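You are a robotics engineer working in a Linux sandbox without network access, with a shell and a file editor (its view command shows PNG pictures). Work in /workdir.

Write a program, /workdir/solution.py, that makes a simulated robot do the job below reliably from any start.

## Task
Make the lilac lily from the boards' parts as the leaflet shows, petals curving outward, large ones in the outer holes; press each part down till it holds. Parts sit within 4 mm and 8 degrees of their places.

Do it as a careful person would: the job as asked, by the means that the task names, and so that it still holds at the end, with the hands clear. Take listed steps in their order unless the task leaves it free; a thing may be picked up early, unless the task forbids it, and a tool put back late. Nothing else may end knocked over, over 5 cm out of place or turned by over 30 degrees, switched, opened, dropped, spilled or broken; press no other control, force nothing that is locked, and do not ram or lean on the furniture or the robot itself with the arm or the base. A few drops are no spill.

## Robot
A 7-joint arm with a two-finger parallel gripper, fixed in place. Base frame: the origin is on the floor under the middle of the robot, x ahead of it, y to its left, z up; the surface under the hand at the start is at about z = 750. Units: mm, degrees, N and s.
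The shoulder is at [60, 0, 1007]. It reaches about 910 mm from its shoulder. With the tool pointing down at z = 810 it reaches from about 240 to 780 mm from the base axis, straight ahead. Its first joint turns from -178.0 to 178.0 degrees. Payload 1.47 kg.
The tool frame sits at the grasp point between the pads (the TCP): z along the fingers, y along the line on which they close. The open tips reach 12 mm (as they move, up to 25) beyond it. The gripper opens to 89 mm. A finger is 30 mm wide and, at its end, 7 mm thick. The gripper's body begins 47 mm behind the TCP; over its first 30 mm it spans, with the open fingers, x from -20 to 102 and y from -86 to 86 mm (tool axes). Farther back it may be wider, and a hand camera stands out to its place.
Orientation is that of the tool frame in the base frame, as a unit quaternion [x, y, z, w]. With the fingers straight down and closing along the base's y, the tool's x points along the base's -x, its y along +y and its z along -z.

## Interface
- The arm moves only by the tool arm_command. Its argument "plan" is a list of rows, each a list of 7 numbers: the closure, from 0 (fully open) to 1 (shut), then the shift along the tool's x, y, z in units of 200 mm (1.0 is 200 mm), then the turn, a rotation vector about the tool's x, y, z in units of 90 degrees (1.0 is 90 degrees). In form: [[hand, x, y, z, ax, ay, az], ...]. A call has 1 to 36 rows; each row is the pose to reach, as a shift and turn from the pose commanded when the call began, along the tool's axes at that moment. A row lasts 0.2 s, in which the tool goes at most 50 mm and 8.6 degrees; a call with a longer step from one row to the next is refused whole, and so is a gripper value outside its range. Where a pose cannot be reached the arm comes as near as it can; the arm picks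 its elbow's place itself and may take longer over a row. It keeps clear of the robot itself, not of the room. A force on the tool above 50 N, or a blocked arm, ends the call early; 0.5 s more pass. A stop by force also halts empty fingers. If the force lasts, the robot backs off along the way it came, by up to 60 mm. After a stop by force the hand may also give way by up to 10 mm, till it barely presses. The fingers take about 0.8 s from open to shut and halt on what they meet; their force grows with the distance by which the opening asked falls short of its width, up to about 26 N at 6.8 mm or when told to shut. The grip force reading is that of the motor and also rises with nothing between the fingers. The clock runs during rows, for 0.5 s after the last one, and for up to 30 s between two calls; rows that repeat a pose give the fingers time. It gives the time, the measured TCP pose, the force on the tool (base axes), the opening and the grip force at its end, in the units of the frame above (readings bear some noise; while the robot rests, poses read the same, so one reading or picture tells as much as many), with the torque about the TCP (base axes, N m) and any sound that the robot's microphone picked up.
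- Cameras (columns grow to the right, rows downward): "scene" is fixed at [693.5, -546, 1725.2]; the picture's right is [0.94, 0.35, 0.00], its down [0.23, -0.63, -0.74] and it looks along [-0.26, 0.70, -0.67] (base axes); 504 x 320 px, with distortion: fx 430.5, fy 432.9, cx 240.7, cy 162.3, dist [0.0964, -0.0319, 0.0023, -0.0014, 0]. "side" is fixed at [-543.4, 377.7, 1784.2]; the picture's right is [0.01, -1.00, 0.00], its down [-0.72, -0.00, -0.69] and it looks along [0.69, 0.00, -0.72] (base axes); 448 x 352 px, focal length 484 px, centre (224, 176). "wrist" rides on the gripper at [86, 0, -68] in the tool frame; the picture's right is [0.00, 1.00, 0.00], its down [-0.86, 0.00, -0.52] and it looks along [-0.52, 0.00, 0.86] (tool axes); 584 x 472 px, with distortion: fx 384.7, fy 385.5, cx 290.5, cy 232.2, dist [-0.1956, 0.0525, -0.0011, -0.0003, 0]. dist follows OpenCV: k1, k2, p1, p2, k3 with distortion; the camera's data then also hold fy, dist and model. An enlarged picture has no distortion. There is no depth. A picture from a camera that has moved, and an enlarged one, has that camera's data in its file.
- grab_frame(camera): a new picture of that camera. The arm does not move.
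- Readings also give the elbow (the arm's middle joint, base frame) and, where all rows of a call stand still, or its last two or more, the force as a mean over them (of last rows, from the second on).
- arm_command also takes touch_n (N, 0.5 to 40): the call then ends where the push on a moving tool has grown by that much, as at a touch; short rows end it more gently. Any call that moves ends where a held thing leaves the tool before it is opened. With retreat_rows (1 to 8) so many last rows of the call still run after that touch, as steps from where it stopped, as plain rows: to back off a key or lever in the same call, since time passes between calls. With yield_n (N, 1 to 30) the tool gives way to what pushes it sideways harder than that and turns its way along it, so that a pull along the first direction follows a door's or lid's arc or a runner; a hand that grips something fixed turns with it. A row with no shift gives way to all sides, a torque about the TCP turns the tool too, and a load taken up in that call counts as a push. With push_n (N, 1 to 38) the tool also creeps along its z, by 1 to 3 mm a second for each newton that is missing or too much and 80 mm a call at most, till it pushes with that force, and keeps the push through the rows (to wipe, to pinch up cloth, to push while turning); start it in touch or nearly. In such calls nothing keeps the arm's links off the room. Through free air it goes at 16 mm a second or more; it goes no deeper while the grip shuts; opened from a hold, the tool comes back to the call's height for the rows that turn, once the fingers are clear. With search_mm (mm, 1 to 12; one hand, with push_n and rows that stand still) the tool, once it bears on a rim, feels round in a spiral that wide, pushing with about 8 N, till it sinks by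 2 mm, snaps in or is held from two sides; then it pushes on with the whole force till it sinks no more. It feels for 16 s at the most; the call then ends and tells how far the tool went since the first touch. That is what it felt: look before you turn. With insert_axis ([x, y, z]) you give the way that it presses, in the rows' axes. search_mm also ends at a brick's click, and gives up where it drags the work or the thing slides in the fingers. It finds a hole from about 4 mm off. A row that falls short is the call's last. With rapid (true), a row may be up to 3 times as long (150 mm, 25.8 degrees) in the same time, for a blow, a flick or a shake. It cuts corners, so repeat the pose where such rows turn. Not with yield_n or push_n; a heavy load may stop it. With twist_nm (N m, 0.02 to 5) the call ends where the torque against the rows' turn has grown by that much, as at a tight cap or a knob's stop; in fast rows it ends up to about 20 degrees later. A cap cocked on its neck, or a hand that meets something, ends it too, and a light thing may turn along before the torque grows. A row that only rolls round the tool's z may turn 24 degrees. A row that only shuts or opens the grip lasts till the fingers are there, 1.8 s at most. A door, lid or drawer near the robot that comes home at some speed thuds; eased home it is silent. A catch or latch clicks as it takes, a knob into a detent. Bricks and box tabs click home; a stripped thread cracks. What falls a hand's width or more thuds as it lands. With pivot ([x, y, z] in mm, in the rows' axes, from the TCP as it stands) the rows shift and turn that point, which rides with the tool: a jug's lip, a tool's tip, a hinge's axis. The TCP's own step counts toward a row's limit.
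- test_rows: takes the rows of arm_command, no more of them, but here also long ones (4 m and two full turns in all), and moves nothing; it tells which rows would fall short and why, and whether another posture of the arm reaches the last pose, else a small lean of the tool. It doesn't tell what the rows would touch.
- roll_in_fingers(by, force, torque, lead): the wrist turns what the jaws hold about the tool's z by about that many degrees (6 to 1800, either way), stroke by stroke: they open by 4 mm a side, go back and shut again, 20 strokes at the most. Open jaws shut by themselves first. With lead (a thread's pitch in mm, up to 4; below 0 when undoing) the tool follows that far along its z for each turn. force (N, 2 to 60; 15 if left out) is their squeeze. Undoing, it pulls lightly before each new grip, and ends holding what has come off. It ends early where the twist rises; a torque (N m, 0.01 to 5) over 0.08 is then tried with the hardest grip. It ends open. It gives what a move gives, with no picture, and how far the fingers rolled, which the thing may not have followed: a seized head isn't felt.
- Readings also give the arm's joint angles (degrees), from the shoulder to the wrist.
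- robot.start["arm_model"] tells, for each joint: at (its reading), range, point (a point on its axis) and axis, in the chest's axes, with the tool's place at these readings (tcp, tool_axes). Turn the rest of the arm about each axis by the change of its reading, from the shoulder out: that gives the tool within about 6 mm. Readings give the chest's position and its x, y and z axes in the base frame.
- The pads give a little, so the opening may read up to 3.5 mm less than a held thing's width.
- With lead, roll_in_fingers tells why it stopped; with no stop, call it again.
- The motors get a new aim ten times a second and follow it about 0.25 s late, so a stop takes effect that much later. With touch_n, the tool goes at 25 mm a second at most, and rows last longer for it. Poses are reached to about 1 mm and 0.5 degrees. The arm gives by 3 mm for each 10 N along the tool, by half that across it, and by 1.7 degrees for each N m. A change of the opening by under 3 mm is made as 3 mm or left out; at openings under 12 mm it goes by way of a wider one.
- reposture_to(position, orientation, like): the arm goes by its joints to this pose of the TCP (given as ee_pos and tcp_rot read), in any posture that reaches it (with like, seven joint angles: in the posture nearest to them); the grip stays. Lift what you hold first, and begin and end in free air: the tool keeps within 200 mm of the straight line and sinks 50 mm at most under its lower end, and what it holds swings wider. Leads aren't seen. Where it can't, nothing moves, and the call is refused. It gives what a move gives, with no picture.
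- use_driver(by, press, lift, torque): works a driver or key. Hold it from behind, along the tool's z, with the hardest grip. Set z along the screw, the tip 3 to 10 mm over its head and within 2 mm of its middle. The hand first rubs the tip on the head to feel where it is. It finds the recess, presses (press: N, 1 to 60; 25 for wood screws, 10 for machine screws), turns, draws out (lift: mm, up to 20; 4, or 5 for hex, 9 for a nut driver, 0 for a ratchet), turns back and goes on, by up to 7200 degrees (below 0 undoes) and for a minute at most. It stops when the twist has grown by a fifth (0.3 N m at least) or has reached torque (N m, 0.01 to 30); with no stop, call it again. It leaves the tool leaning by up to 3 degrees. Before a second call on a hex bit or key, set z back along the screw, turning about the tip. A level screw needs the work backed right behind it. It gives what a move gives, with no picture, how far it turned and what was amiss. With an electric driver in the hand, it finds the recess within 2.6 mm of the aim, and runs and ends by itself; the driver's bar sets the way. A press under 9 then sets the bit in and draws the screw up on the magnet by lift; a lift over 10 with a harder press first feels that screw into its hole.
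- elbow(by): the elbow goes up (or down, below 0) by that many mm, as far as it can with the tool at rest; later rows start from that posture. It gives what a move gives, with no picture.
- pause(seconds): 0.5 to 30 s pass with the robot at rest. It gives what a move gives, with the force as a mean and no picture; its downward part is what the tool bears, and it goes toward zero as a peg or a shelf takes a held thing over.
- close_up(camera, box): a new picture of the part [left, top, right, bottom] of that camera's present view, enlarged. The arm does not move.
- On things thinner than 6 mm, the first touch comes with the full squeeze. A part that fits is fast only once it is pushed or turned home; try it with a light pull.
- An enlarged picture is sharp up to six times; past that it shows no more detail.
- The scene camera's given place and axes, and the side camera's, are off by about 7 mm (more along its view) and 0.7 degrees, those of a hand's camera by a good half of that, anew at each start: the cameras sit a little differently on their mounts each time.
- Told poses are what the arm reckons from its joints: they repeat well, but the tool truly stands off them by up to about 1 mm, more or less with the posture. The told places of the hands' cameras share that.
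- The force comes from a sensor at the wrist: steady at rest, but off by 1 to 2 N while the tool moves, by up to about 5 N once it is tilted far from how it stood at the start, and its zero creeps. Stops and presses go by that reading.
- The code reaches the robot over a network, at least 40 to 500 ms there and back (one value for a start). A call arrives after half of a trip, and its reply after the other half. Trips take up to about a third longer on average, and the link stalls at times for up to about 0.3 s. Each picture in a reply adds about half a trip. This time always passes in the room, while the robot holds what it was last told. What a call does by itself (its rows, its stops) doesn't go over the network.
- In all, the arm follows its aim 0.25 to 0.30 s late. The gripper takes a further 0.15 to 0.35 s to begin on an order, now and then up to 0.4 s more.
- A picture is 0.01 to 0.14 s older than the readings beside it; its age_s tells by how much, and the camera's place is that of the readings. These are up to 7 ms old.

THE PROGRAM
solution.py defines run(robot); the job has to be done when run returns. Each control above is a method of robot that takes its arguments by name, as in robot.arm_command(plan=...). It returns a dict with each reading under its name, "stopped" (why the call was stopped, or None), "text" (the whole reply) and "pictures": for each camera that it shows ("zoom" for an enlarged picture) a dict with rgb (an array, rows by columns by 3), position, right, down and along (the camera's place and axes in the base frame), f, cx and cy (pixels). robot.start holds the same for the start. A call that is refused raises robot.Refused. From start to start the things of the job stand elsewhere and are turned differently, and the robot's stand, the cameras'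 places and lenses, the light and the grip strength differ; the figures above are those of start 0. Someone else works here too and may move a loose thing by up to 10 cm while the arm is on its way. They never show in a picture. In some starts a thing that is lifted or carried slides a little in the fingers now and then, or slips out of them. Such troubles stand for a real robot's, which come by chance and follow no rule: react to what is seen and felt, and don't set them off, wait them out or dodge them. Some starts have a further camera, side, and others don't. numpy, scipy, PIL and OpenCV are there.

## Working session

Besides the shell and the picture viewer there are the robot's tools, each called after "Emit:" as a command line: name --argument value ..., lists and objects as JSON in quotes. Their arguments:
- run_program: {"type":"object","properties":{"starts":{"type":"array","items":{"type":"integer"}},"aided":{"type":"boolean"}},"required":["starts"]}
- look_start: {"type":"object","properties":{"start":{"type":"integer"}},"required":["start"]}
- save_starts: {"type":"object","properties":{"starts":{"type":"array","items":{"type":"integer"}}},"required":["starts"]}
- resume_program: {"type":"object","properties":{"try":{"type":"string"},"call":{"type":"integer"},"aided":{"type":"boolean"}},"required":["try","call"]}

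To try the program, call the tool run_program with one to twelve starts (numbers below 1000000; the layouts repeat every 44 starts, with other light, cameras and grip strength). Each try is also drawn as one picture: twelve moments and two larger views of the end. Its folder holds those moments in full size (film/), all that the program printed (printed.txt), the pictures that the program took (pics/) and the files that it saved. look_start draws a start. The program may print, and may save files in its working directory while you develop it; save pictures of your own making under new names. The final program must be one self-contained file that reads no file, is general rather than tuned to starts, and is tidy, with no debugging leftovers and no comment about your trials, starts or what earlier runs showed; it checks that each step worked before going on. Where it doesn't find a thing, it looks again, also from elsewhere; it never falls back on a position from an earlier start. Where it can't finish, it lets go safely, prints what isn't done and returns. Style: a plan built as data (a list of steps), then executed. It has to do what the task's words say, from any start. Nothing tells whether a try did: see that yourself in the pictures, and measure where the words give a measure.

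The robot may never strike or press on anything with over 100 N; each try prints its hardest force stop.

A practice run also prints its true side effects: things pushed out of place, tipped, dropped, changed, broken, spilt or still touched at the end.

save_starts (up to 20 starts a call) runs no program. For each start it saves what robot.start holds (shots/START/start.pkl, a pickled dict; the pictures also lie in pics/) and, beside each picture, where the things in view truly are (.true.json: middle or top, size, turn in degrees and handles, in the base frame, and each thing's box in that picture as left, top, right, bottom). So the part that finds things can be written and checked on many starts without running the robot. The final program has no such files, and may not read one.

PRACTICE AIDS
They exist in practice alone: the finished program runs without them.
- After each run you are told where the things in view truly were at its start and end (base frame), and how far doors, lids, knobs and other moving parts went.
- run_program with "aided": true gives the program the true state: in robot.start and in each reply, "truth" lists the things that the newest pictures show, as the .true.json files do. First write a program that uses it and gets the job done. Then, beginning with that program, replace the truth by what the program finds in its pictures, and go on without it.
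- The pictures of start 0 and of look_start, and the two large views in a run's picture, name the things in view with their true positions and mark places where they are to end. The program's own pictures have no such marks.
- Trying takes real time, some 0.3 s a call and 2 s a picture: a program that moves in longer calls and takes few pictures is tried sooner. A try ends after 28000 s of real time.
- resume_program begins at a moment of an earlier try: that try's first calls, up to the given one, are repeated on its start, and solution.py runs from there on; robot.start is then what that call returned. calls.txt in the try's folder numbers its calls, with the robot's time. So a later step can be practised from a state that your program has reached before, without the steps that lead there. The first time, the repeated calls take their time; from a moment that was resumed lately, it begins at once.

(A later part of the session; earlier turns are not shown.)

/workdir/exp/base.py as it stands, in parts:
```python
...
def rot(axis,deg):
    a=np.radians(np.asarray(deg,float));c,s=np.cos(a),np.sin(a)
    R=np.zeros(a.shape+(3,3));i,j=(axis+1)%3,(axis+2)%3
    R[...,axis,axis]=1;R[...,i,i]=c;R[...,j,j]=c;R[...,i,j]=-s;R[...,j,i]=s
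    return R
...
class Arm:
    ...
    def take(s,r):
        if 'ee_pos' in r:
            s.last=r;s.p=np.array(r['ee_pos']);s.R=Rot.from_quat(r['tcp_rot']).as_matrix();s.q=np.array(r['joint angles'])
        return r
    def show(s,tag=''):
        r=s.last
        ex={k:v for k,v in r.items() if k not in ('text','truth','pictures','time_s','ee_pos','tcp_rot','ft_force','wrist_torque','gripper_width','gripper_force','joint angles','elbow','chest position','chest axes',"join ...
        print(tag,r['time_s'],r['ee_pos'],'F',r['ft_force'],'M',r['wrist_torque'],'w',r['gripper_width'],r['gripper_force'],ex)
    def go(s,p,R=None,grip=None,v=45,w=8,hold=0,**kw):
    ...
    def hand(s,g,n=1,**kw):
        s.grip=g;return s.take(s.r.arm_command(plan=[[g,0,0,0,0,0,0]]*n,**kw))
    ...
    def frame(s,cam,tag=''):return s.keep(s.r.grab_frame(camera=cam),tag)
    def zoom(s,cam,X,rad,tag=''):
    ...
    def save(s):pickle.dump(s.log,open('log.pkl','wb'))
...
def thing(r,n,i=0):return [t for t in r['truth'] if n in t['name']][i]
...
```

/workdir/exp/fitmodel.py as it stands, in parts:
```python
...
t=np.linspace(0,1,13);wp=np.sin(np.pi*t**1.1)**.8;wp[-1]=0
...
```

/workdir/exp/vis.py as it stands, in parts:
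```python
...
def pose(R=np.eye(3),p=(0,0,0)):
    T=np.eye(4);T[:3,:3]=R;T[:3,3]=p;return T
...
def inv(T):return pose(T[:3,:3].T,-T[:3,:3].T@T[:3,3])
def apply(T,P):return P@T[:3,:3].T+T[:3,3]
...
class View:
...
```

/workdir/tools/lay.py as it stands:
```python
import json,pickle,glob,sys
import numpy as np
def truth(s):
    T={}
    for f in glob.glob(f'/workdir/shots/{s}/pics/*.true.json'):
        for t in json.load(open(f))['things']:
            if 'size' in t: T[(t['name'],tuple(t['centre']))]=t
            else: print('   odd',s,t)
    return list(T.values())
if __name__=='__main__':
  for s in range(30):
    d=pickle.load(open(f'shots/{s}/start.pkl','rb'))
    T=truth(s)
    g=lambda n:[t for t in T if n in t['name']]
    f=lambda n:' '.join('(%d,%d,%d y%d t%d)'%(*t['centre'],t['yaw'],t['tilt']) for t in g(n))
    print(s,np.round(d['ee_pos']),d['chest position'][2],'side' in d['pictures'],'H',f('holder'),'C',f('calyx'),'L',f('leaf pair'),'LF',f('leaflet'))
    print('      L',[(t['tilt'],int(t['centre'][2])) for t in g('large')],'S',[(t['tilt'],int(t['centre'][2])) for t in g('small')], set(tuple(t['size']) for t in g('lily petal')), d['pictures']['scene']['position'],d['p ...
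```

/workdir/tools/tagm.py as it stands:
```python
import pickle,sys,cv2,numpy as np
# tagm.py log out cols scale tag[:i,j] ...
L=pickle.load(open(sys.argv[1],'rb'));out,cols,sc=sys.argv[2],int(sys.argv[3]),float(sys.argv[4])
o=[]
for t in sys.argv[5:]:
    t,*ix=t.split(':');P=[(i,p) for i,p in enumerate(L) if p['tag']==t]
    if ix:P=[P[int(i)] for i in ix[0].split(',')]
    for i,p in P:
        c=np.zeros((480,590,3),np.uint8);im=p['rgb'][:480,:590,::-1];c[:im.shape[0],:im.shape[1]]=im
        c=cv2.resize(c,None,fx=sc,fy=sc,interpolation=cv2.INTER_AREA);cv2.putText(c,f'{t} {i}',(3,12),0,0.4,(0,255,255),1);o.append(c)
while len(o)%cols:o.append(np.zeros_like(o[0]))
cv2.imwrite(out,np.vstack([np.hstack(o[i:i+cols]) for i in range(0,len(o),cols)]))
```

Emit:
run_program --starts '[0,1,2,3,4,5]'

```text
start 0: the program ran to its end; ended at 22 s after 31 calls; force stops 0; side effects: none; picture: runs/006_start0/film.png
truly, at the start (base frame, mm): iron stem holder middle [392.0, 353.0, 775.0], turned 10.0 degrees; green leaf pair middle [661.0, 179.0, 770.0], turned -79.0 degrees; large lily petal middle [148.0, 611.0, 763.0], turned -64.0 degrees; large lily petal middle [79.0, 557.0, 759.0], turned 66.0 degrees; large lily petal middle [300.0, 513.0, 758.0], turned -118.0 degrees; small lily petal middle [158.0, 395.0, 753.0], turned -142.0 degrees; small lily petal middle [200.0, 594.0, 761.0], turned -110.0 degrees; small lily petal middle [109.0, 461.0, 755.0], turned 50.0 degrees; taped lily stem middle [545.0, 290.0, 828.0], turned -52.0 degrees; green lily calyx middle [444.0, 171.0, 769.0], turned 51.0 degrees; white lily stamen bunch middle [584.0, 122.0, 811.0], turned -52.0 degrees; petal board middle [187.0, 521.0, 763.0], turned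 -42.0 degrees; stem board middle [572.0, 201.0, 768.0], turned -52.0 degrees; lily leaflet middle [526.0, 679.0, 926.0], turned -44.0 degrees
truly, at the end (base frame, mm): iron stem holder middle [392.0, 353.0, 775.0], turned 10.0 degrees; green leaf pair middle [661.0, 179.0, 770.0], turned -79.0 degrees; large lily petal middle [148.0, 611.0, 763.0], turned -64.0 degrees; large lily petal middle [79.0, 557.0, 759.0], turned 66.0 degrees; large lily petal middle [300.0, 513.0, 758.0], turned -118.0 degrees; small lily petal middle [158.0, 395.0, 753.0], turned -142.0 degrees; small lily petal middle [200.0, 594.0, 761.0], turned -110.0 degrees; small lily petal middle [109.0, 461.0, 755.0], turned 50.0 degrees; taped lily stem middle [545.0, 290.0, 828.0], turned -52.0 degrees; green lily calyx middle [444.0, 171.0, 769.0], turned 51.0 degrees; white lily stamen bunch middle [584.0, 122.0, 811.0], turned -52.0 degrees; stem board middle [572.0, 201.0, 768.0], turned -52.0 degrees
1145.5599284172058
jump 2.0 real 1.9 dp [-0.5  0.5  0.1] dq [ 0.01 -0.13  0.13  0.1  -0.02 -0.13  0.  ] None
1181.2996771335602
cpu 0.16044855117797852 2

start 1: the program ran to its end; ended at 32 s after 31 calls; force stops 0; side effects: none; picture: runs/006_start1/film.png
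truly, at the start (base frame, mm): iron stem holder middle [588.0, 317.0, 775.0], turned -131.0 degrees; green leaf pair middle [524.0, 173.0, 762.0], turned -123.0 degrees; large lily petal middle [258.0, 564.0, 762.0], turned -160.0 degrees; large lily petal middle [378.0, 464.0, 757.0], turned 71.0 degrees; large lily petal middle [413.0, 434.0, 757.0], turned -141.0 degrees; small lily petal middle [155.0, 477.0, 753.0], turned 149.0 degrees; small lily petal middle [289.0, 281.0, 753.0], turned -112.0 degrees; small lily petal middle [200.0, 352.0, 753.0], turned 48.0 degrees; taped lily stem middle [660.0, 177.0, 828.0], turned -53.0 degrees; green lily calyx middle [568.0, 1.0, 769.0], turned -118.0 degrees; white lily stamen bunch middle [695.0, 8.0, 811.0], turned -53.0 degrees; petal board middle [279.0, 407.0, 763.0], turned -45.0 degrees
truly, at the end (base frame, mm): iron stem holder middle [588.0, 317.0, 775.0], turned -131.0 degrees; green leaf pair middle [524.0, 173.0, 762.0], turned -123.0 degrees; large lily petal middle [258.0, 564.0, 762.0], turned -160.0 degrees; large lily petal middle [378.0, 464.0, 757.0], turned 71.0 degrees; large lily petal middle [413.0, 434.0, 757.0], turned -141.0 degrees; small lily petal middle [155.0, 477.0, 753.0], turned 149.0 degrees; small lily petal middle [289.0, 281.0, 753.0], turned -112.0 degrees; small lily petal middle [200.0, 352.0, 753.0], turned 48.0 degrees; taped lily stem middle [660.0, 177.0, 828.0], turned -53.0 degrees; green lily calyx middle [568.0, 1.0, 769.0], turned -118.0 degrees; white lily stamen bunch middle [695.0, 8.0, 811.0], turned -53.0 degrees; stem board middle [685.0, 88.0, 768.0], turned -53.0 degrees; petal board middle [279.0, 407.0, 763.0], turned -45.0 degrees
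1107.3636465072632
jump 2.2 real 2.2 dp [ 0.1  0.7 -0.1] dq [-1.25  0.4   0.91  0.06  0.61 -0.22 -0.8 ] None
[0. 0. 0. 0. 0. 0.] ee0 [-0.2 -0.8 -0.3] ee [-0.2 -0.8 -0.3] [0.   0.   0.34] cam [ 0.06  0.07 -0.5 ] [0.08 0.03 0.25] fk [-0.04 -0.69 -0.74]
[3. 0. 0. 0. 0. 0.] ee0 [-0.1  0.1 -0.5] ee [ 0.1  0.1 -0.4] [0.   0.   0.34] cam [ 0.16  0.68 -0.41] [0.09 0.03 0.25] fk [ 0.07  0.46 -0.13]
[3. 0. 0. 0. 0. 0.] ee0 [-0.   0.  -0.4] ee [ 0.1 -0.1 -0.4] [0.   0.   0.34] cam [ 0.54  0.57 -0.52] [0.1  0.03 0.23] fk [ 0.44 -0.58  0.08]
[3. 0. 0. 0. 0. 0.] ee0 [ 0.19 -0.1  -0.3 ] ee [ 0.29 -0.2  -0.4 ] [0.   0.   0.34] cam [ 0.37  0.38 -0.29] [0.08 0.03 0.26] fk [ 0.05 -0.5  -0.77]
[0. 0. 3. 0. 0. 0.] ee0 [ 0.69 -0.1   0.5 ] ee [0.59 0.   0.  ] [0.   0.   0.34] cam [ 0.69  0.82 -0.39] [0.1  0.01 0.27] fk [ 0.35 -0.09 -0.18]
[0.  0.5 0.  0.  0.  0. ] ee0 [ 0.24 -0.23 -0.1 ] ee [ 0.24 -0.23 -0.1 ] [0.   0.   0.34] cam [ 0.44  0.39 -0.49] [0.1  0.01 0.27] fk [ 0.1  -0.52 -0.18]
[ 0. 40.  0.  0.  0.  0.] ee0 [-0.16 -0.07  0.1 ] ee [-0.06 -0.07  0.  ] [0.   0.   0.34] cam [0.21 0.64 0.19] [0.09 0.03 0.27] fk [-0.43  0.43  0.07]
[ 0.  0. 40.  0.  0.  0.] ee0 [0.24 0.03 0.4 ] ee [ 0.04 -0.17  0.3 ] [0.   0.   0.34] cam [0.23 0.52 0.21] [0.09 0.02 0.26] fk [0.07 0.04 0.06]
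[ 0.  0.  0.  0.  0. 20.] ee0 [0.04 0.13 0.7 ] ee [0.04 0.13 0.6 ] [ 0.1  -0.05  0.1 ] cam [0.39 0.83 0.26] [ 0.12 -0.01  0.12] fk [ 0.11 -0.11  0.27]
[0. 0. 0. 8. 0. 0.] ee0 [-0.16 -0.87  0.1 ] ee [-0.26 -0.37  0.4 ] [ 0.01 -0.31  0.07] cam [0.03 0.39 0.09] [ 0.05 -0.23  0.06] fk [ 0.05 -0.57  0.49]
1159.7051107883453
cpu 0.16149091720581055 2

start 2: the program ran to its end; ended at 23 s after 31 calls; force stops 0; side effects: none; picture: runs/006_start2/film.png
truly, at the start (base frame, mm): iron stem holder middle [452.0, 334.0, 775.0], turned 82.0 degrees; green leaf pair middle [636.0, 104.0, 770.0], turned 79.0 degrees; large lily petal middle [202.0, 473.0, 765.0], turned 68.0 degrees; large lily petal middle [277.0, 488.0, 760.0], turned -143.0 degrees; large lily petal middle [317.0, 417.0, 766.0], turned 4.0 degrees; small lily petal middle [212.0, 303.0, 753.0], turned 59.0 degrees; small lily petal middle [127.0, 392.0, 757.0], turned -171.0 degrees; small lily petal middle [280.0, 289.0, 753.0], turned -70.0 degrees; taped lily stem middle [513.0, 201.0, 828.0], turned -48.0 degrees; green lily calyx middle [457.0, 150.0, 777.0], turned -155.0 degrees; white lily stamen bunch middle [562.0, 35.0, 811.0], turned -48.0 degrees; stem board middle [546.0, 114.0, 768.0], turned -48.0 degrees; lily leaflet middle [552.0, 629.0, 926.0], turned -44.0 degrees; petal board middle [220.0, 418.0, 763.0], turned -37.0 degrees
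truly, at the end (base frame, mm): iron stem holder middle [452.0, 334.0, 775.0], turned 82.0 degrees; green leaf pair middle [636.0, 104.0, 770.0], turned 79.0 degrees; large lily petal middle [202.0, 473.0, 765.0], turned 68.0 degrees; large lily petal middle [277.0, 488.0, 760.0], turned -143.0 degrees; large lily petal middle [317.0, 417.0, 766.0], turned 4.0 degrees; small lily petal middle [212.0, 303.0, 753.0], turned 59.0 degrees; small lily petal middle [127.0, 392.0, 757.0], turned -171.0 degrees; small lily petal middle [280.0, 289.0, 753.0], turned -70.0 degrees; taped lily stem middle [513.0, 201.0, 828.0], turned -48.0 degrees; green lily calyx middle [457.0, 150.0, 777.0], turned -155.0 degrees; white lily stamen bunch middle [562.0, 35.0, 811.0], turned -48.0 degrees; stem board middle [546.0, 114.0, 768.0], turned -48.0 degrees; petal board middle [220.0, 418.0, 763.0], turned -37.0 degrees
1108.8726029396057
jump 1.4 real 1.6 dp [-0.1 -0.5 -0.2] dq [ 1.48 -0.24 -1.4   0.34 -0.33 -0.26  0.1 ] None
1147.4626681804657
cpu 0.16022491455078125 2

start 3: the program ran to its end; ended at 24 s after 31 calls; force stops 0; side effects: none; picture: runs/006_start3/film.png
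truly, at the start (base frame, mm): iron stem holder middle [436.0, 462.0, 775.0], turned 26.0 degrees; green leaf pair middle [682.0, 160.0, 770.0], turned 98.0 degrees; large lily petal middle [124.0, 660.0, 768.0], turned -64.0 degrees; large lily petal middle [198.0, 584.0, 766.0], turned 104.0 degrees; large lily petal middle [302.0, 539.0, 796.0], turned -43.0 degrees; small lily petal middle [100.0, 544.0, 756.0], turned -111.0 degrees; small lily petal middle [168.0, 679.0, 757.0], turned -135.0 degrees; small lily petal middle [167.0, 464.0, 757.0], turned 28.0 degrees; taped lily stem middle [555.0, 283.0, 828.0], turned -46.0 degrees; green lily calyx middle [491.0, 336.0, 769.0], turned 162.0 degrees; white lily stamen bunch middle [610.0, 119.0, 811.0], turned -46.0 degrees; stem board middle [591.0, 197.0, 768.0], turned -46.0 degrees
truly, at the end (base frame, mm): iron stem holder middle [436.0, 462.0, 775.0], turned 26.0 degrees; green leaf pair middle [682.0, 160.0, 770.0], turned 98.0 degrees; large lily petal middle [124.0, 660.0, 768.0], turned -64.0 degrees; large lily petal middle [198.0, 584.0, 766.0], turned 104.0 degrees; large lily petal middle [302.0, 539.0, 796.0], turned -43.0 degrees; small lily petal middle [100.0, 544.0, 756.0], turned -111.0 degrees; small lily petal middle [168.0, 679.0, 757.0], turned -135.0 degrees; small lily petal middle [167.0, 464.0, 757.0], turned 28.0 degrees; taped lily stem middle [555.0, 283.0, 828.0], turned -46.0 degrees; green lily calyx middle [491.0, 336.0, 769.0], turned 162.0 degrees; white lily stamen bunch middle [610.0, 119.0, 811.0], turned -46.0 degrees; stem board middle [591.0, 197.0, 768.0], turned -46.0 degrees
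1108.4049274921417
jump 1.4 real 1.4 dp [-0.2 -0.2  0. ] dq [ 0.84 -0.16 -0.75  0.16 -0.37 -0.08  0.1 ] None
1147.0460796356201
cpu 0.15711474418640137 2

start 4: the program ran to its end; ended at 27 s after 31 calls; force stops 0; side effects: none; picture: runs/006_start4/film.png
truly, at the start (base frame, mm): iron stem holder middle [631.0, 309.0, 775.0], turned 133.0 degrees; green leaf pair middle [882.0, 77.0, 762.0], turned 106.0 degrees; large lily petal middle [344.0, 566.0, 777.0], turned -51.0 degrees; large lily petal middle [395.0, 431.0, 796.0], turned -43.0 degrees; large lily petal middle [452.0, 346.0, 760.0], turned 1.0 degrees; small lily petal middle [205.0, 418.0, 757.0], turned -54.0 degrees; small lily petal middle [300.0, 310.0, 768.0], turned 50.0 degrees; small lily petal middle [287.0, 467.0, 758.0], turned -129.0 degrees; taped lily stem middle [686.0, 139.0, 828.0], turned -45.0 degrees; green lily calyx middle [725.0, 52.0, 777.0], turned 92.0 degrees; white lily stamen bunch middle [744.0, -24.0, 811.0], turned -45.0 degrees; stem board middle [723.0, 54.0, 768.0], turned -45.0 degrees
truly, at the end (base frame, mm): iron stem holder middle [631.0, 309.0, 775.0], turned 133.0 degrees; green leaf pair middle [882.0, 77.0, 762.0], turned 106.0 degrees; large lily petal middle [344.0, 566.0, 777.0], turned -51.0 degrees; large lily petal middle [395.0, 431.0, 796.0], turned -43.0 degrees; large lily petal middle [452.0, 346.0, 760.0], turned 1.0 degrees; small lily petal middle [205.0, 418.0, 757.0], turned -54.0 degrees; small lily petal middle [300.0, 310.0, 768.0], turned 50.0 degrees; small lily petal middle [287.0, 467.0, 758.0], turned -129.0 degrees; taped lily stem middle [686.0, 139.0, 828.0], turned -45.0 degrees;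 green lily calyx middle [725.0, 52.0, 777.0], turned 92.0 degrees; white lily stamen bunch middle [744.0, -24.0, 811.0], turned -45.0 degrees; petal board middle [362.0, 396.0, 763.0], turned -43.0 degrees; stem board middle [723.0, 54.0, 768.0], turned -45.0 degrees
1107.710616827011
jump 2.1 real 2.1 dp [0.3 0.3 0. ] dq [ 2.    2.12  0.74  0.34 -1.12 -2.18  1.4 ] None
1150.7615764141083
cpu 0.15929055213928223 2

start 5: the program ran to its end; ended at 32 s after 31 calls; force stops 0; side effects: none; picture: runs/006_start5/film.png
truly, at the start (base frame, mm): iron stem holder middle [538.0, 346.0, 775.0], turned -29.0 degrees; green leaf pair middle [716.0, -15.0, 762.0], turned 34.0 degrees; large lily petal middle [245.0, 545.0, 759.0], turned -66.0 degrees; large lily petal middle [285.0, 461.0, 796.0], turned -52.0 degrees; large lily petal middle [355.0, 419.0, 760.0], turned -148.0 degrees; small lily petal middle [139.0, 564.0, 753.0], turned 159.0 degrees; small lily petal middle [234.0, 379.0, 768.0], turned 174.0 degrees; small lily petal middle [283.0, 343.0, 760.0], turned 27.0 degrees; taped lily stem middle [597.0, 209.0, 828.0], turned -51.0 degrees; green lily calyx middle [677.0, 171.0, 777.0], turned 107.0 degrees; white lily stamen bunch middle [637.0, 40.0, 811.0], turned -51.0 degrees; stem board middle [625.0, 120.0, 768.0], turned -51.0 degrees; petal board middle [247.0, 431.0, 763.0], turned -51.0 degrees; lily leaflet middle [605.0, 599.0, 926.0], turned -48.0 degrees
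truly, at the end (base frame, mm): iron stem holder middle [538.0, 346.0, 775.0], turned -29.0 degrees; green leaf pair middle [716.0, -15.0, 762.0], turned 34.0 degrees; large lily petal middle [245.0, 545.0, 759.0], turned -66.0 degrees; large lily petal middle [285.0, 461.0, 796.0], turned -52.0 degrees; large lily petal middle [355.0, 419.0, 760.0], turned -148.0 degrees; small lily petal middle [139.0, 564.0, 753.0], turned 159.0 degrees; small lily petal middle [234.0, 379.0, 768.0], turned 174.0 degrees; small lily petal middle [283.0, 343.0, 760.0], turned 27.0 degrees; taped lily stem middle [597.0, 209.0, 828.0], turned -51.0 degrees; green lily calyx middle [677.0, 171.0, 777.0], turned 107.0 degrees; white lily stamen bunch middle [637.0, 40.0, 811.0], turned -51.0 degrees; stem board middle [625.0, 120.0, 768.0], turned -51.0 degrees; petal board middle [247.0, 431.0, 763.0], turned -51.0 degrees
1143.9972763061523
jump 2.2 real 1.8 dp [-0.1  1.  -0.8] dq [ 1.28  0.16 -1.    0.04 -0.33 -0.16  0.6 ] None
1186.9084854125977
cpu 0.16556358337402344 2
```

```bash
cd /workdir
cat > exp/rect.py <<'E'
__name__='x';exec(open('/workdir/exp/fitmodel.py').read())
mount,jit,par0,OB=pickle.load(open('/workdir/exp/fit2.pkl','rb'))
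def rect(v,T,half,n=400,grid=5):
    g=(np.arange(n)+.5)/n*2*half-half;P=np.dstack([*np.meshgrid(g,-g),np.zeros((n,n))])
    X=apply(inv(v.told@mount)@T,P);u=X[...,:2]/X[...,2:]
    if 'dist' in v.pic:
        k=v.pic['dist'];r2=(u*u).sum(-1,keepdims=True);u=u*(1+k[0]*r2+k[1]*r2*r2)
    im=cv2.remap(v.pic['rgb'][...,::-1].copy(),(u*v.f+v.c).astype(np.float32),None,cv2.INTER_CUBIC)
    for x in np.arange(-(half//grid)*grid,half,grid):
        for y in np.arange(-(half//grid)*grid,half,grid):
            cv2.circle(im,(int((x+half)/2/half*n),int((half-y)/2/half*n)),2 if x==0 or y==0 else 1,(0,255,255),-1)
    return im
g=lambda t,i:View([p for p in L if p['tag']==t][i])
a=[rect(g('calyx',0),pose(rot(2,-151),OB['calyx'][1][:3,3]+[0,0,38]),25),rect(g('holder',0),pose(np.eye(3),[510.63,370.19,800]),20),rect(g('leaf pair',0),pose(rot(2,-34),[649.12,220.45,770]),12.5),rect(g('stamen',5),pose(rot(2,90)@rot(0,90),[619,74,825]),50,grid=10)]
b=[rect(g('pb',0),pose(rot(2,-44),[206,458,776]),130,800,10)[150:650],rect(g('sb',0),pose(rot(2,-45),[597,152,786]),130,800,10)[150:650]]
cv2.imwrite('/workdir/view/m.png',np.vstack([np.hstack(a),np.hstack(b)]))
E
python3 exp/rect.py; python3 - <<'E'
import sys;sys.path.insert(0,'/workdir/tools')
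from lay import *
import io,contextlib
def rz(a):a=np.radians(a);return np.array([[np.cos(a),-np.sin(a)],[np.sin(a),np.cos(a)]])
for s in range(30):
    with contextlib.redirect_stdout(io.StringIO()):T=truth(s)
    g=lambda n:[t for t in T if n in t['name']]
    rel=lambda b,t:tuple(int(x) for x in ((np.array(t['centre'][:2])-b['centre'][:2])@rz(b['yaw'])).round())
    o=[]
    if g('stem board'):o+=['SB',[rel(g('stem board')[0],t) for n in('taped','lily stamen','calyx','leaf pair') for t in g(n)]]
    if g('petal board'):o+=['PB',[rel(g('petal board')[0],t) for t in g('lily petal')]]
    if g('leaflet'):o+=['LF',[rel(g('leaflet')[0],t) for n in('holder','petal board','taped') for t in g(n)]]
    if s<14 or g('leaflet'):print(s,*o)
E
```

```text
0 SB [(-87, 34), (70, -39), (-55, -119), (72, 57)] PB [(-89, 41), (-104, -46), (89, 70), (63, -113), (-39, 63), (-18, -97)] LF [(130, -328), (-134, -349), (284, -267)]
1 PB [(-126, 96), (30, 110), (76, 114), (-137, -38), (96, -82), (-17, -95)]
2 SB [(-87, 34), (69, -41), (-86, -42), (68, 60)] PB [(-47, 33), (3, 90), (78, 58), (63, -97), (-59, -77), (126, -67)] LF [(133, -282), (-92, -382), (269, -335)]
3 SB [(-87, 34), (69, -41), (-169, 25), (90, 40)]
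4 SB [(-86, 34), (70, -40), (3, 0), (96, 129)]
5 SB [(-87, 34), (70, -41), (-7, 73), (162, -14)] PB [(-90, 70), (1, 48), (77, 76), (-171, 0), (32, -43), (91, -27)] LF [(143, -219), (-115, -378), (284, -267)]
6 PB [(-107, 33), (172, -61), (98, 97), (12, -100), (119, 25), (-121, -62)]
7 PB [(-125, -68), (49, 15), (-166, 67), (191, -19), (38, -109), (-32, -93)]
8 SB [(-86, 33), (70, -42), (-201, -29), (-5, -68)]
9 PB [(-74, 49), (1, 48), (63, 6), (-193, 7), (-47, -99), (-6, -109)] LF [(133, -237), (-123, -301), (299, -200)]
10 SB [(-86, 34), (70, -41), (-136, -65), (182, -63)] LF [(116, -249), (245, -314)]
11 SB [(-87, 33), (70, -40), (85, 31), (-6, 107)]
12 PB [(-65, -96), (-122, 88), (-58, 90), (24, 14), (-12, -80), (112, -68)]
13 SB [(-86, 35), (70, -41), (-153, -42), (-7, 71)]
19 SB [(-86, 33), (70, -41), (-1, -124), (63, 68)] LF [(114, -237), (279, -177)]
21 SB [(-86, 34), (70, -40), (-28, 68), (26, 112)] LF [(124, -223), (320, -255)]
23 SB [(-87, 34), (70, -41), (-48, -103), (141, 47)] PB [(-74, -127), (-72, 64), (90, 43), (-174, -93), (56, 22), (86, -104)] LF [(131, -281), (-132, -336), (267, -292)]
24 SB [(-86, 34), (71, -40), (141, 86), (-12, 86)] PB [(-76, 48), (-1, 48), (139, 171), (-115, -52), (83, 16), (76, -98)] LF [(144, -233), (-136, -382), (272, -295)]
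25 PB [(-24, 37), (-32, -84), (63, 90), (-117, 71), (-118, -76), (176, -87)] LF [(143, -249), (-128, -331), (298, -239)]
27 SB [(-86, 34), (70, -40), (-14, 133), (172, 8)] LF [(124, -245), (275, -323)]
29 SB [(-86, 34), (70, -40), (-48, 152), (93, 111)] PB [(-105, -94), (1, 48), (136, 69), (-55, 90), (-131, 72), (-28, -95)] LF [(81, -219), (-140, -378), (209, -329)]
```

View /workdir/view/m.png

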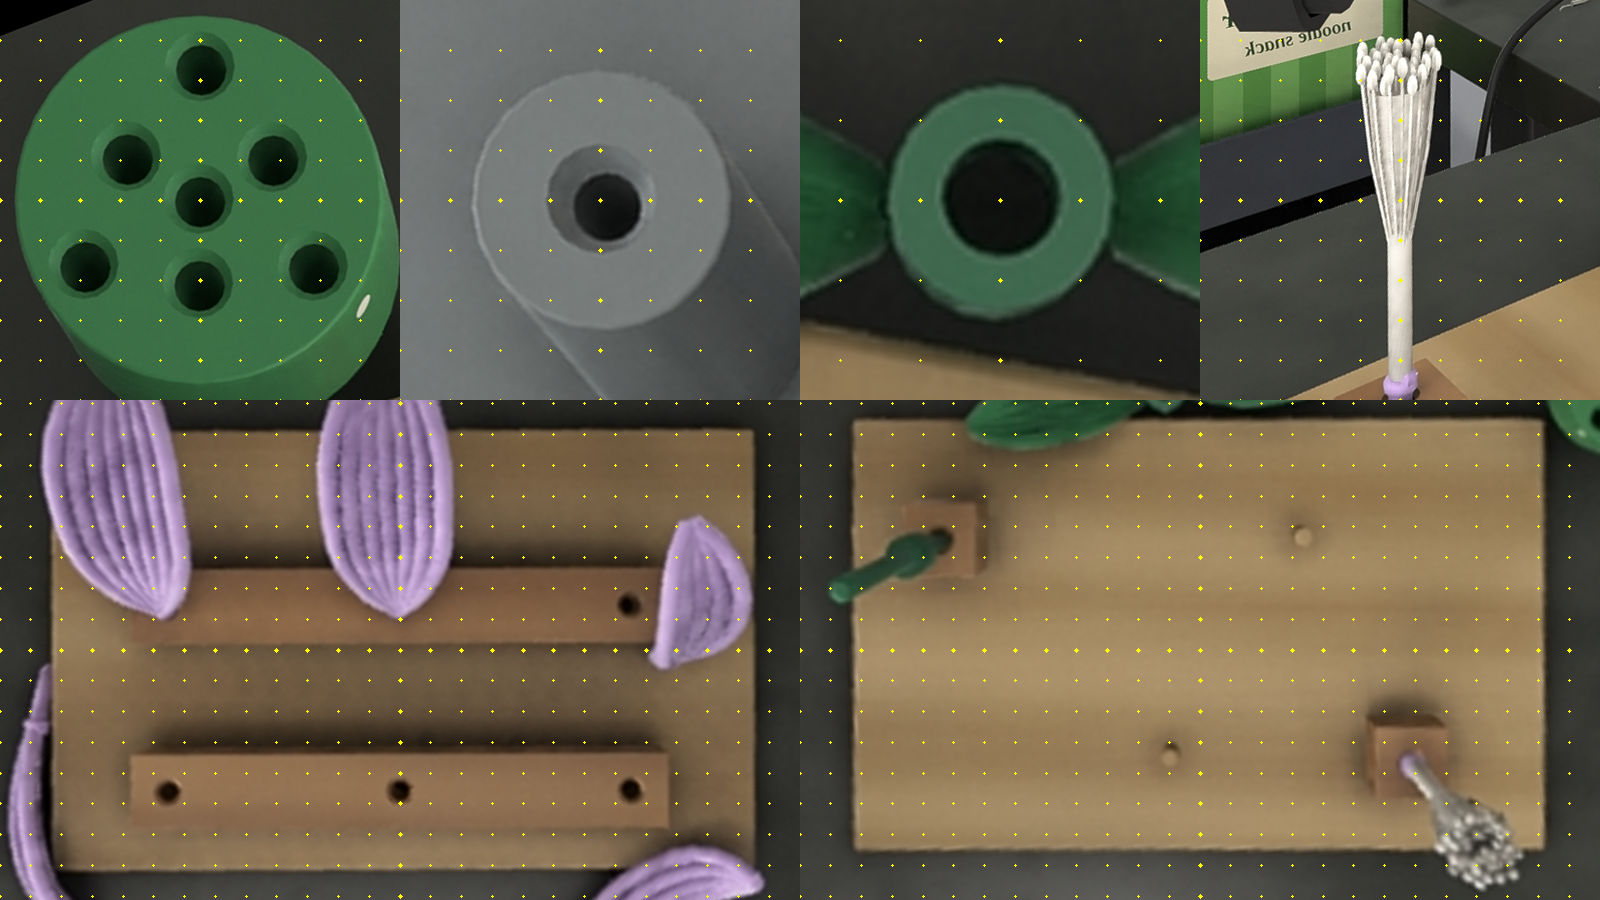

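```bash
cd /workdir
cat > exp/e4.py <<'E'
LOG=open('log.txt','w')
def print(*a):LOG.write(' '.join(str(x) for x in a)+'\n');LOG.flush()
def rel(a,d,n=1,hold=0,**kw):
    d=a.R.T@np.array(d,float)
    return a.take(a.r.arm_command(plan=[[a.grip,*map(float,d*min(i,n)/n/200),0,0,0] for i in range(1,n+1+hold)],**kw))
def down(yaw):return rot(2,yaw)@np.diag([-1.,1,-1])
def W(w):return 1-w/88.8
def pick(a,p,R,w,lift):
    p=np.array(p,float)
    a.go([*a.p[:2],max(a.p[2],1060)]);a.go([*p[:2],1060],R,W(w));a.go(p+[0,0,30],R);a.go(p,R,v=10,hold=1);a.hand(1);a.show('grip')
    rel(a,[0,0,lift],6);a.show('lift');a.frame('wrist','held')
def feel(a,p,R,depth,steps,fmax=25):
    p=np.array(p,float)
    a.go([*a.p[:2],1080]);a.go([*p[:2],1080],R);a.go(p+[0,0,30],R);a.go(p+[0,0,4],R,v=10,hold=1);a.frame('wrist','hover')
    a.zoom('scene',a.p+[0,0,-50],90,'shover')
    r=rel(a,[0,0,-4-depth],int(depth/2)+2,touch_n=4);a.show('touch depth %.1f'%(p[2]-a.p[2]))
    for i in range(steps):
        r=rel(a,[0,0,-1.5],1,2);a.show(' depth %.1f'%(p[2]-a.p[2]))
        if r['ft_force'][2]>fmax:break
    a.frame('wrist','in')
    for i in range(12):
        r=rel(a,[0,0,1.5],1,2);a.show(' back %.1f'%(p[2]-a.p[2]))
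        if r['ft_force'][2]<-2:break
    rel(a,[0,0,-1])
def leave(a,w):
    a.hand(W(w));rel(a,[0,0,80],6);a.zoom('scene',a.p+[0,0,-130],90,'sleft')
H=np.array([510.6,370.2])
def run(robot):
    a=Arm(robot);a.cams=robot.start['pictures'];R=down(30)
    pick(a,[558.6,236.9,892],R,30,45);feel(a,[*H,800+134],R,45,8);leave(a,30)
    a.save()
    pick(a,[649.1,220.5,750+9+24],down(-34),26,45);top=a.p[2]
    a.go([*a.p[:2],1060]);a.go([*H,1060],R);a.zoom('wrist',np.r_[H,850],80,'stem')
    a.save()
E
cat exp/base.py exp/vis.py exp/e4.py > solution.py
```

```text
(no output)
```

Emit:
run_program --starts '[24]' --aided true

```text
start 24: the program ran to its end; ended at 79 s after 49 calls; force stops 0; side effects: lily leaves is still touched; picture: runs/007_start24/film.png
truly, at the start (base frame, mm): iron stem holder middle [511.0, 370.0, 775.0], turned -87.0 degrees; green leaf pair middle [649.0, 221.0, 762.0], turned -34.0 degrees; large lily petal middle [185.0, 545.0, 796.0], turned -44.0 degrees; large lily petal middle [239.0, 493.0, 796.0], turned -44.0 degrees; large lily petal middle [425.0, 484.0, 757.0], turned 118.0 degrees; small lily petal middle [87.0, 501.0, 753.0], turned 147.0 degrees; small lily petal middle [277.0, 412.0, 802.0], turned -27.0 degrees; small lily petal middle [193.0, 335.0, 770.0], turned 82.0 degrees; taped lily stem middle [560.0, 237.0, 828.0], turned -45.0 degrees; green lily calyx middle [757.0, 113.0, 769.0], turned -151.0 degrees; white lily stamen bunch middle [619.0, 74.0, 811.0], turned -45.0 degrees; stem board middle [597.0, 152.0, 768.0], turned -45.0 degrees; petal board middle [206.0, 458.0, 763.0], turned -44.0 degrees; lily leaflet middle [569.0, 638.0, 926.0], turned -44.0 degrees
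truly, at the end (base frame, mm): iron stem holder middle [511.0, 370.0, 775.0], turned -87.0 degrees; green leaf pair middle [511.0, 370.0, 1039.0], turned 30.0 degrees; large lily petal middle [185.0, 545.0, 796.0], turned -44.0 degrees; large lily petal middle [239.0, 493.0, 796.0], turned -44.0 degrees; large lily petal middle [425.0, 484.0, 757.0], turned 118.0 degrees; small lily petal middle [87.0, 501.0, 753.0], turned 147.0 degrees; small lily petal middle [277.0, 412.0, 802.0], turned -27.0 degrees; small lily petal middle [193.0, 335.0, 770.0], turned 82.0 degrees; taped lily stem middle [511.0, 370.0, 841.0], turned -44.0 degrees; green lily calyx middle [757.0, 113.0, 769.0], turned -151.0 degrees; white lily stamen bunch middle [619.0, 74.0, 811.0], turned -45.0 degrees; lily leaflet middle [569.0, 638.0, 926.0], turned -44.0 degrees; stem board middle [597.0, 153.0, 768.0], turned -45.0 degrees; lilac pipe cleaner middle [761.0, 529.0, 778.0]; lilac pipe cleaner middle [760.0, 536.0, 774.0]; lilac pipe cleaner middle [758.0, 531.0, 768.0]
```

```bash
cd /workdir; d=$(ls -d runs/* | tail -1); cat $d/log.txt; tail -1 $d/calls.txt;  python3 tools/tagm.py $d/log.pkl view/m2.png 4 .7 held hover shover in sleft stem
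```

```text
grip 8.7 [558.5, 237.4, 892.5] F [0.1, -0.1, 0.2] M [-0.06, -0.04, 0.01] w 5.6 27.5 {'mean force': [0.1, 0.04, 0.24]}
lift 10.8 [558.5, 237.1, 938.1] F [0.1, 0.1, -0.1] M [-0.01, 0.01, 0.01] w 5.6 26.8 {}
touch depth 1.7 21.8 [509.7, 370.2, 932.3] F [-0.1, 0.1, 0.3] M [-0.03, -0.02, 0.0] w 5.6 26.7 {'stopped': "stopped in row 5: the force on the tool changed by as much as was asked; the commanded pose now lies on the row's line, as far along as the tool got", 'stopped in row 5': "the force on the tool changed by as much as was asked; the commanded pose now lies on the row's line, as far along as the tool got"}
 depth 2.7 23.4 [509.9, 369.3, 931.3] F [-0.3, 0.2, 0.2] M [-0.05, 0.04, 0.0] w 5.6 26.0 {'mean force': [-0.34, 0.28, 0.25]}
 depth 5.1 24.9 [510.0, 369.7, 928.9] F [-1.3, -0.1, -0.4] M [-0.07, 0.13, 0.01] w 5.6 27.0 {'mean force': [-0.91, -0.17, -0.04]}
 depth 5.5 26.5 [510.0, 369.8, 928.5] F [-1.1, 0.0, 0.2] M [-0.02, 0.06, 0.01] w 5.6 26.9 {'mean force': [-1.08, -0.08, 0.16]}
 depth 7.9 28.1 [509.9, 369.5, 926.1] F [-0.6, 0.0, 0.2] M [-0.01, -0.01, 0.02] w 5.6 26.8 {'mean force': [-0.73, 0.02, 0.2]}
 depth 9.2 29.7 [510.0, 369.8, 924.8] F [-0.9, 0.0, -0.1] M [-0.05, 0.05, 0.0] w 5.6 26.6 {'mean force': [-1.08, 0.13, 0.02]}
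 depth 10.3 31.2 [509.9, 369.8, 923.7] F [-0.3, 0.3, 0.3] M [-0.08, 0.08, 0.0] w 5.6 26.6 {'mean force': [-0.44, 0.26, 0.31]}
 depth 12.5 32.8 [509.7, 369.9, 921.5] F [-0.3, 0.1, -0.1] M [-0.03, 0.02, 0.0] w 5.6 26.5 {'mean force': [-0.24, 0.02, 0.04]}
 depth 13.5 34.4 [509.9, 370.0, 920.5] F [-0.7, -0.4, -0.2] M [0.0, 0.08, 0.02] w 5.6 27.1 {'mean force': [-0.83, -0.25, 0.06]}
 back 12.7 36.6 [509.6, 370.0, 921.3] F [-0.5, -0.2, -0.2] M [-0.02, 0.05, 0.02] w 5.6 26.8 {'mean force': [-0.51, -0.1, -0.13]}
 back 10.4 38.2 [509.9, 369.9, 923.6] F [-0.3, -0.2, 0.4] M [-0.01, 0.02, 0.02] w 5.6 26.7 {'mean force': [-0.25, -0.14, 0.15]}
 back 9.8 39.8 [509.7, 370.0, 924.2] F [-0.2, 0.0, -0.1] M [-0.01, 0.02, 0.01] w 5.6 27.3 {'mean force': [-0.18, 0.0, -0.08]}
 back 7.8 41.4 [509.8, 370.1, 926.2] F [-0.8, 0.1, 0.3] M [-0.08, 0.05, 0.01] w 5.6 26.6 {'mean force': [-0.63, 0.01, 0.11]}
 back 5.7 42.9 [509.8, 370.0, 928.3] F [-0.6, -0.3, 0.0] M [0.01, 0.03, 0.01] w 5.6 26.9 {'mean force': [-0.48, -0.3, -0.07]}
 back 4.9 44.5 [509.8, 369.8, 929.1] F [-0.2, 0.1, -0.2] M [-0.05, 0.05, 0.01] w 5.6 26.7 {'mean force': [-0.2, -0.01, -0.12]}
 back 2.3 46.1 [510.6, 370.1, 931.7] F [-0.4, 0.2, 0.4] M [-0.07, 0.07, 0.01] w 5.6 26.8 {'mean force': [-0.46, 0.09, 0.21]}
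 back 1.8 47.7 [510.3, 369.9, 932.2] F [0.1, 0.3, -0.1] M [-0.05, 0.02, 0.01] w 5.6 27.6 {'mean force': [0.01, 0.18, 0.01]}
 back -0.2 49.3 [510.4, 369.9, 934.2] F [0.2, 0.0, 0.0] M [-0.01, 0.04, 0.02] w 5.6 27.2 {'mean force': [0.14, -0.02, -0.04]}
 back -1.2 50.9 [510.4, 370.2, 935.2] F [0.1, 0.3, 0.0] M [-0.05, 0.01, 0.01] w 5.6 26.6 {'mean force': [0.15, 0.25, 0.04]}
 back -3.2 52.4 [510.3, 370.1, 937.2] F [-0.2, 0.4, -0.1] M [-0.07, -0.03, 0.01] w 5.6 26.2 {'mean force': [-0.23, 0.3, -0.15]}
 back -4.3 54.0 [510.4, 369.9, 938.3] F [-0.4, 0.3, 0.0] M [-0.06, -0.05, 0.01] w 5.6 27.2 {'mean force': [-0.25, 0.3, -0.07]}
grip 69.7 [648.9, 220.3, 783.7] F [-0.1, 0.3, 0.0] M [-0.05, -0.02, 0.01] w 6.8 27.4 {'mean force': [-0.2, 0.25, 0.09]}
lift 71.9 [648.8, 220.4, 828.5] F [-0.1, 0.2, -0.2] M [-0.04, -0.01, 0.01] w 6.8 28.4 {}
49 78.5 s close_up
```

View /workdir/view/m2.png

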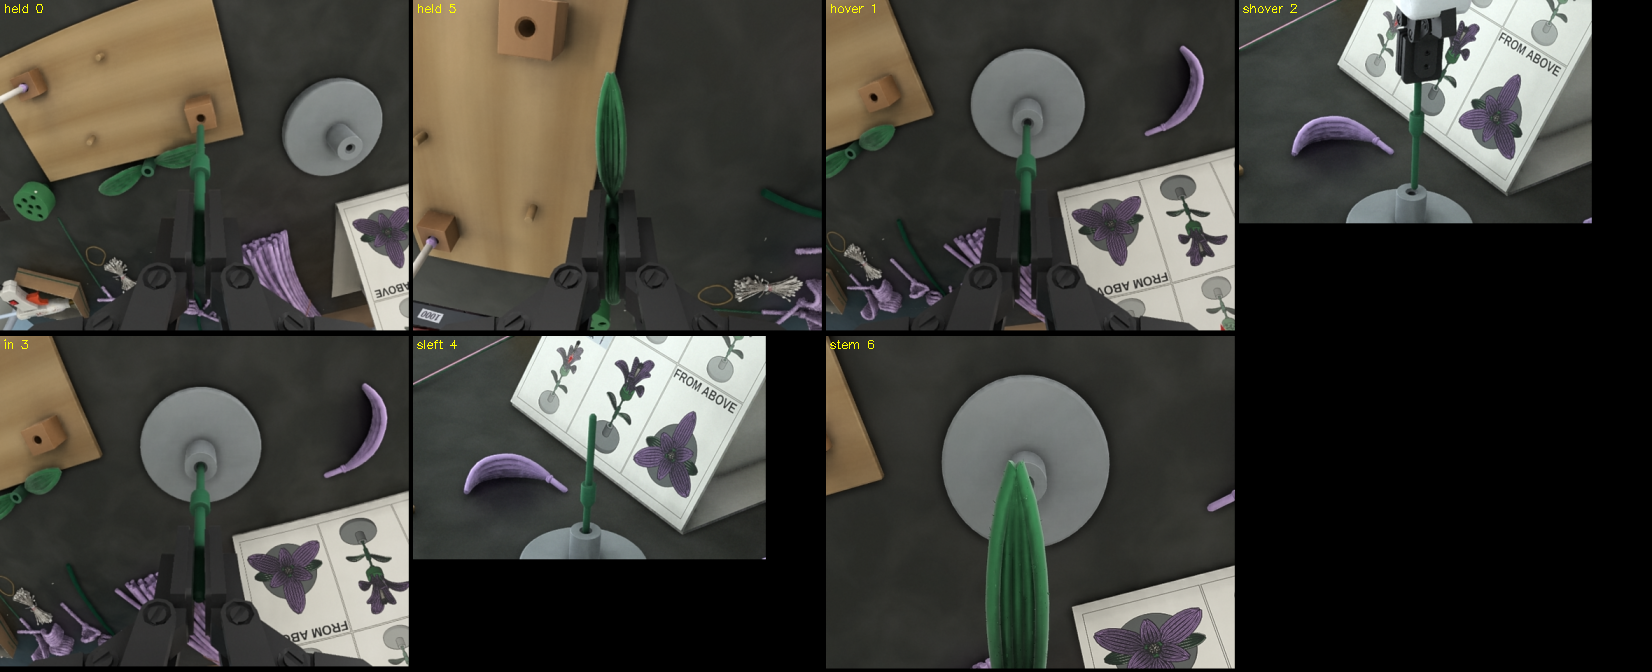

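```bash
cd /workdir; python3 - <<'E'
s=open('exp/e4.py').read()
s=s[:s.index('def feel')]+'''
def sh(a,tag):
    r=a.last;ex=[l for l in r['text'].split('\\n') if l.split(':')[0] not in ('time_s','ee_pos','tcp_rot','ft_force','mean force','wrist_torque','gripper_width','gripper_force','joint angles','elbow','chest position','chest axes',"joints allow a turn about the tool's z of")]
    print(tag,r['ee_pos'],'F',r['ft_force'],'w',r['gripper_width'],r['gripper_force'],[e[:70] for e in ex])
Arm.show=sh
def feel(a,p,R,depth,steps,fmax=25):
    p=np.array(p,float)
    a.go([*a.p[:2],1080]);a.go([*p[:2],1080],R);a.go(p+[0,0,30],R);a.go(p+[0,0,4],R,v=10,hold=1);a.frame('wrist','hover')
    a.zoom('scene',a.p+[0,0,-50],70,'shover')
    for i in range(3):
        d=p[2]-depth-a.p[2]
        r=rel(a,[0,0,d],min(36,int(-d/3)+2),touch_n=5);a.show('touch depth %.1f'%(p[2]-a.p[2]))
        if r['ft_force'][2]>2 or not r['stopped']:break
    for i in range(steps):
        r=rel(a,[0,0,-1.2],1,1);a.show(' depth %.1f'%(p[2]-a.p[2]))
        if r['ft_force'][2]>fmax:break
    a.frame('wrist','in')
    r=rel(a,[0,0,.3*r['ft_force'][2]],1,1);a.show(' back %.1f'%(p[2]-a.p[2]))
    for i in range(3):
        r=rel(a,[0,0,.8],1,1);a.show(' back %.1f'%(p[2]-a.p[2]))
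        if r['ft_force'][2]<-2:break
    rel(a,[0,0,-.8*(i+1)])
def leave(a,w):
    a.hand(W(w));rel(a,[0,0,80],6);a.zoom('scene',a.p+[0,0,-130],90,'sleft');a.save()
    print([(t['name'],t['centre'],t['yaw'],t['tilt']) for t in a.last['truth'] if np.hypot(*(t['centre'][:2]-H))<80])
H=np.array([510.6,370.2])
'''
open('exp/e4lib.py','w').write(s)
E
cat > exp/e4.py <<'E'
def run(robot):
    a=Arm(robot);a.cams=robot.start['pictures'];R=down(30)
    pick(a,[558.6,236.9,892],R,30,45);feel(a,[*H,800+134],R,45,10);leave(a,30)
    top=thing(a.last,'taped')['centre'][2]+70
    pick(a,[649.1,220.5,750+6+24],down(-34),26,45);feel(a,[*H,top+30],R,70,8,20);leave(a,30)
    Rc=down(-151+180)@rot(1,-20)
    pick(a,np.array([758.1,113.2,778])-Rc[:,2]*8,Rc,70,45);feel(a,np.r_[H,top+28]-Rc[:,2]*8,Rc,25,10);leave(a,70)
E
cat exp/base.py exp/vis.py exp/e4lib.py exp/e4.py > solution.py
```

```text
(no output)
```

Emit:
run_program --starts '[24]' --aided true

```text
start 24: the program ran to its end; ended at 162 s after 103 calls; force stops 0; side effects: none; picture: runs/008_start24/film.png
truly, at the start (base frame, mm): iron stem holder middle [511.0, 370.0, 775.0], turned -87.0 degrees; green leaf pair middle [649.0, 221.0, 762.0], turned -34.0 degrees; large lily petal middle [185.0, 545.0, 796.0], turned -44.0 degrees; large lily petal middle [239.0, 493.0, 796.0], turned -44.0 degrees; large lily petal middle [425.0, 484.0, 757.0], turned 118.0 degrees; small lily petal middle [87.0, 501.0, 753.0], turned 147.0 degrees; small lily petal middle [277.0, 412.0, 802.0], turned -27.0 degrees; small lily petal middle [193.0, 335.0, 770.0], turned 82.0 degrees; taped lily stem middle [560.0, 237.0, 828.0], turned -45.0 degrees; green lily calyx middle [757.0, 113.0, 769.0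], turned -151.0 degrees; white lily stamen bunch middle [619.0, 74.0, 811.0], turned -45.0 degrees; stem board middle [597.0, 152.0, 768.0], turned -45.0 degrees; petal board middle [206.0, 458.0, 763.0], turned -44.0 degrees; lily leaflet middle [569.0, 638.0, 926.0], turned -44.0 degrees
truly, at the end (base frame, mm): iron stem holder middle [511.0, 370.0, 775.0], turned -87.0 degrees; green leaf pair middle [511.0, 370.0, 857.0], turned 26.0 degrees; large lily petal middle [185.0, 545.0, 796.0], turned -44.0 degrees; large lily petal middle [239.0, 493.0, 796.0], turned -44.0 degrees; large lily petal middle [425.0, 484.0, 757.0], turned 118.0 degrees; small lily petal middle [87.0, 501.0, 753.0], turned 147.0 degrees; small lily petal middle [277.0, 412.0, 802.0], turned -27.0 degrees; small lily petal middle [193.0, 335.0, 770.0], turned 82.0 degrees; taped lily stem middle [511.0, 370.0, 840.0], turned -44.0 degrees; green lily calyx middle [510.0, 370.0, 916.0], turned -152.0 degrees; white lily stamen bunch middle [618.0, 79.0, 811.0], turned -47.0 degrees; lily leaflet middle [569.0, 638.0, 926.0], turned -44.0 degrees; stem board middle [598.0, 157.0, 768.0], turned -47.0 degrees; lilac pipe cleaner middle [761.0, 529.0, 778.0]; lilac pipe cleaner middle [760.0, 536.0, 774.0]; lilac pipe cleaner middle [758.0, 531.0, 768.0]
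truly, parts that move: glue gun trigger turns from 0 (shut) to 22 (open) degrees: -0 at the start, -0 to -0 on the way, -0 at the end
```

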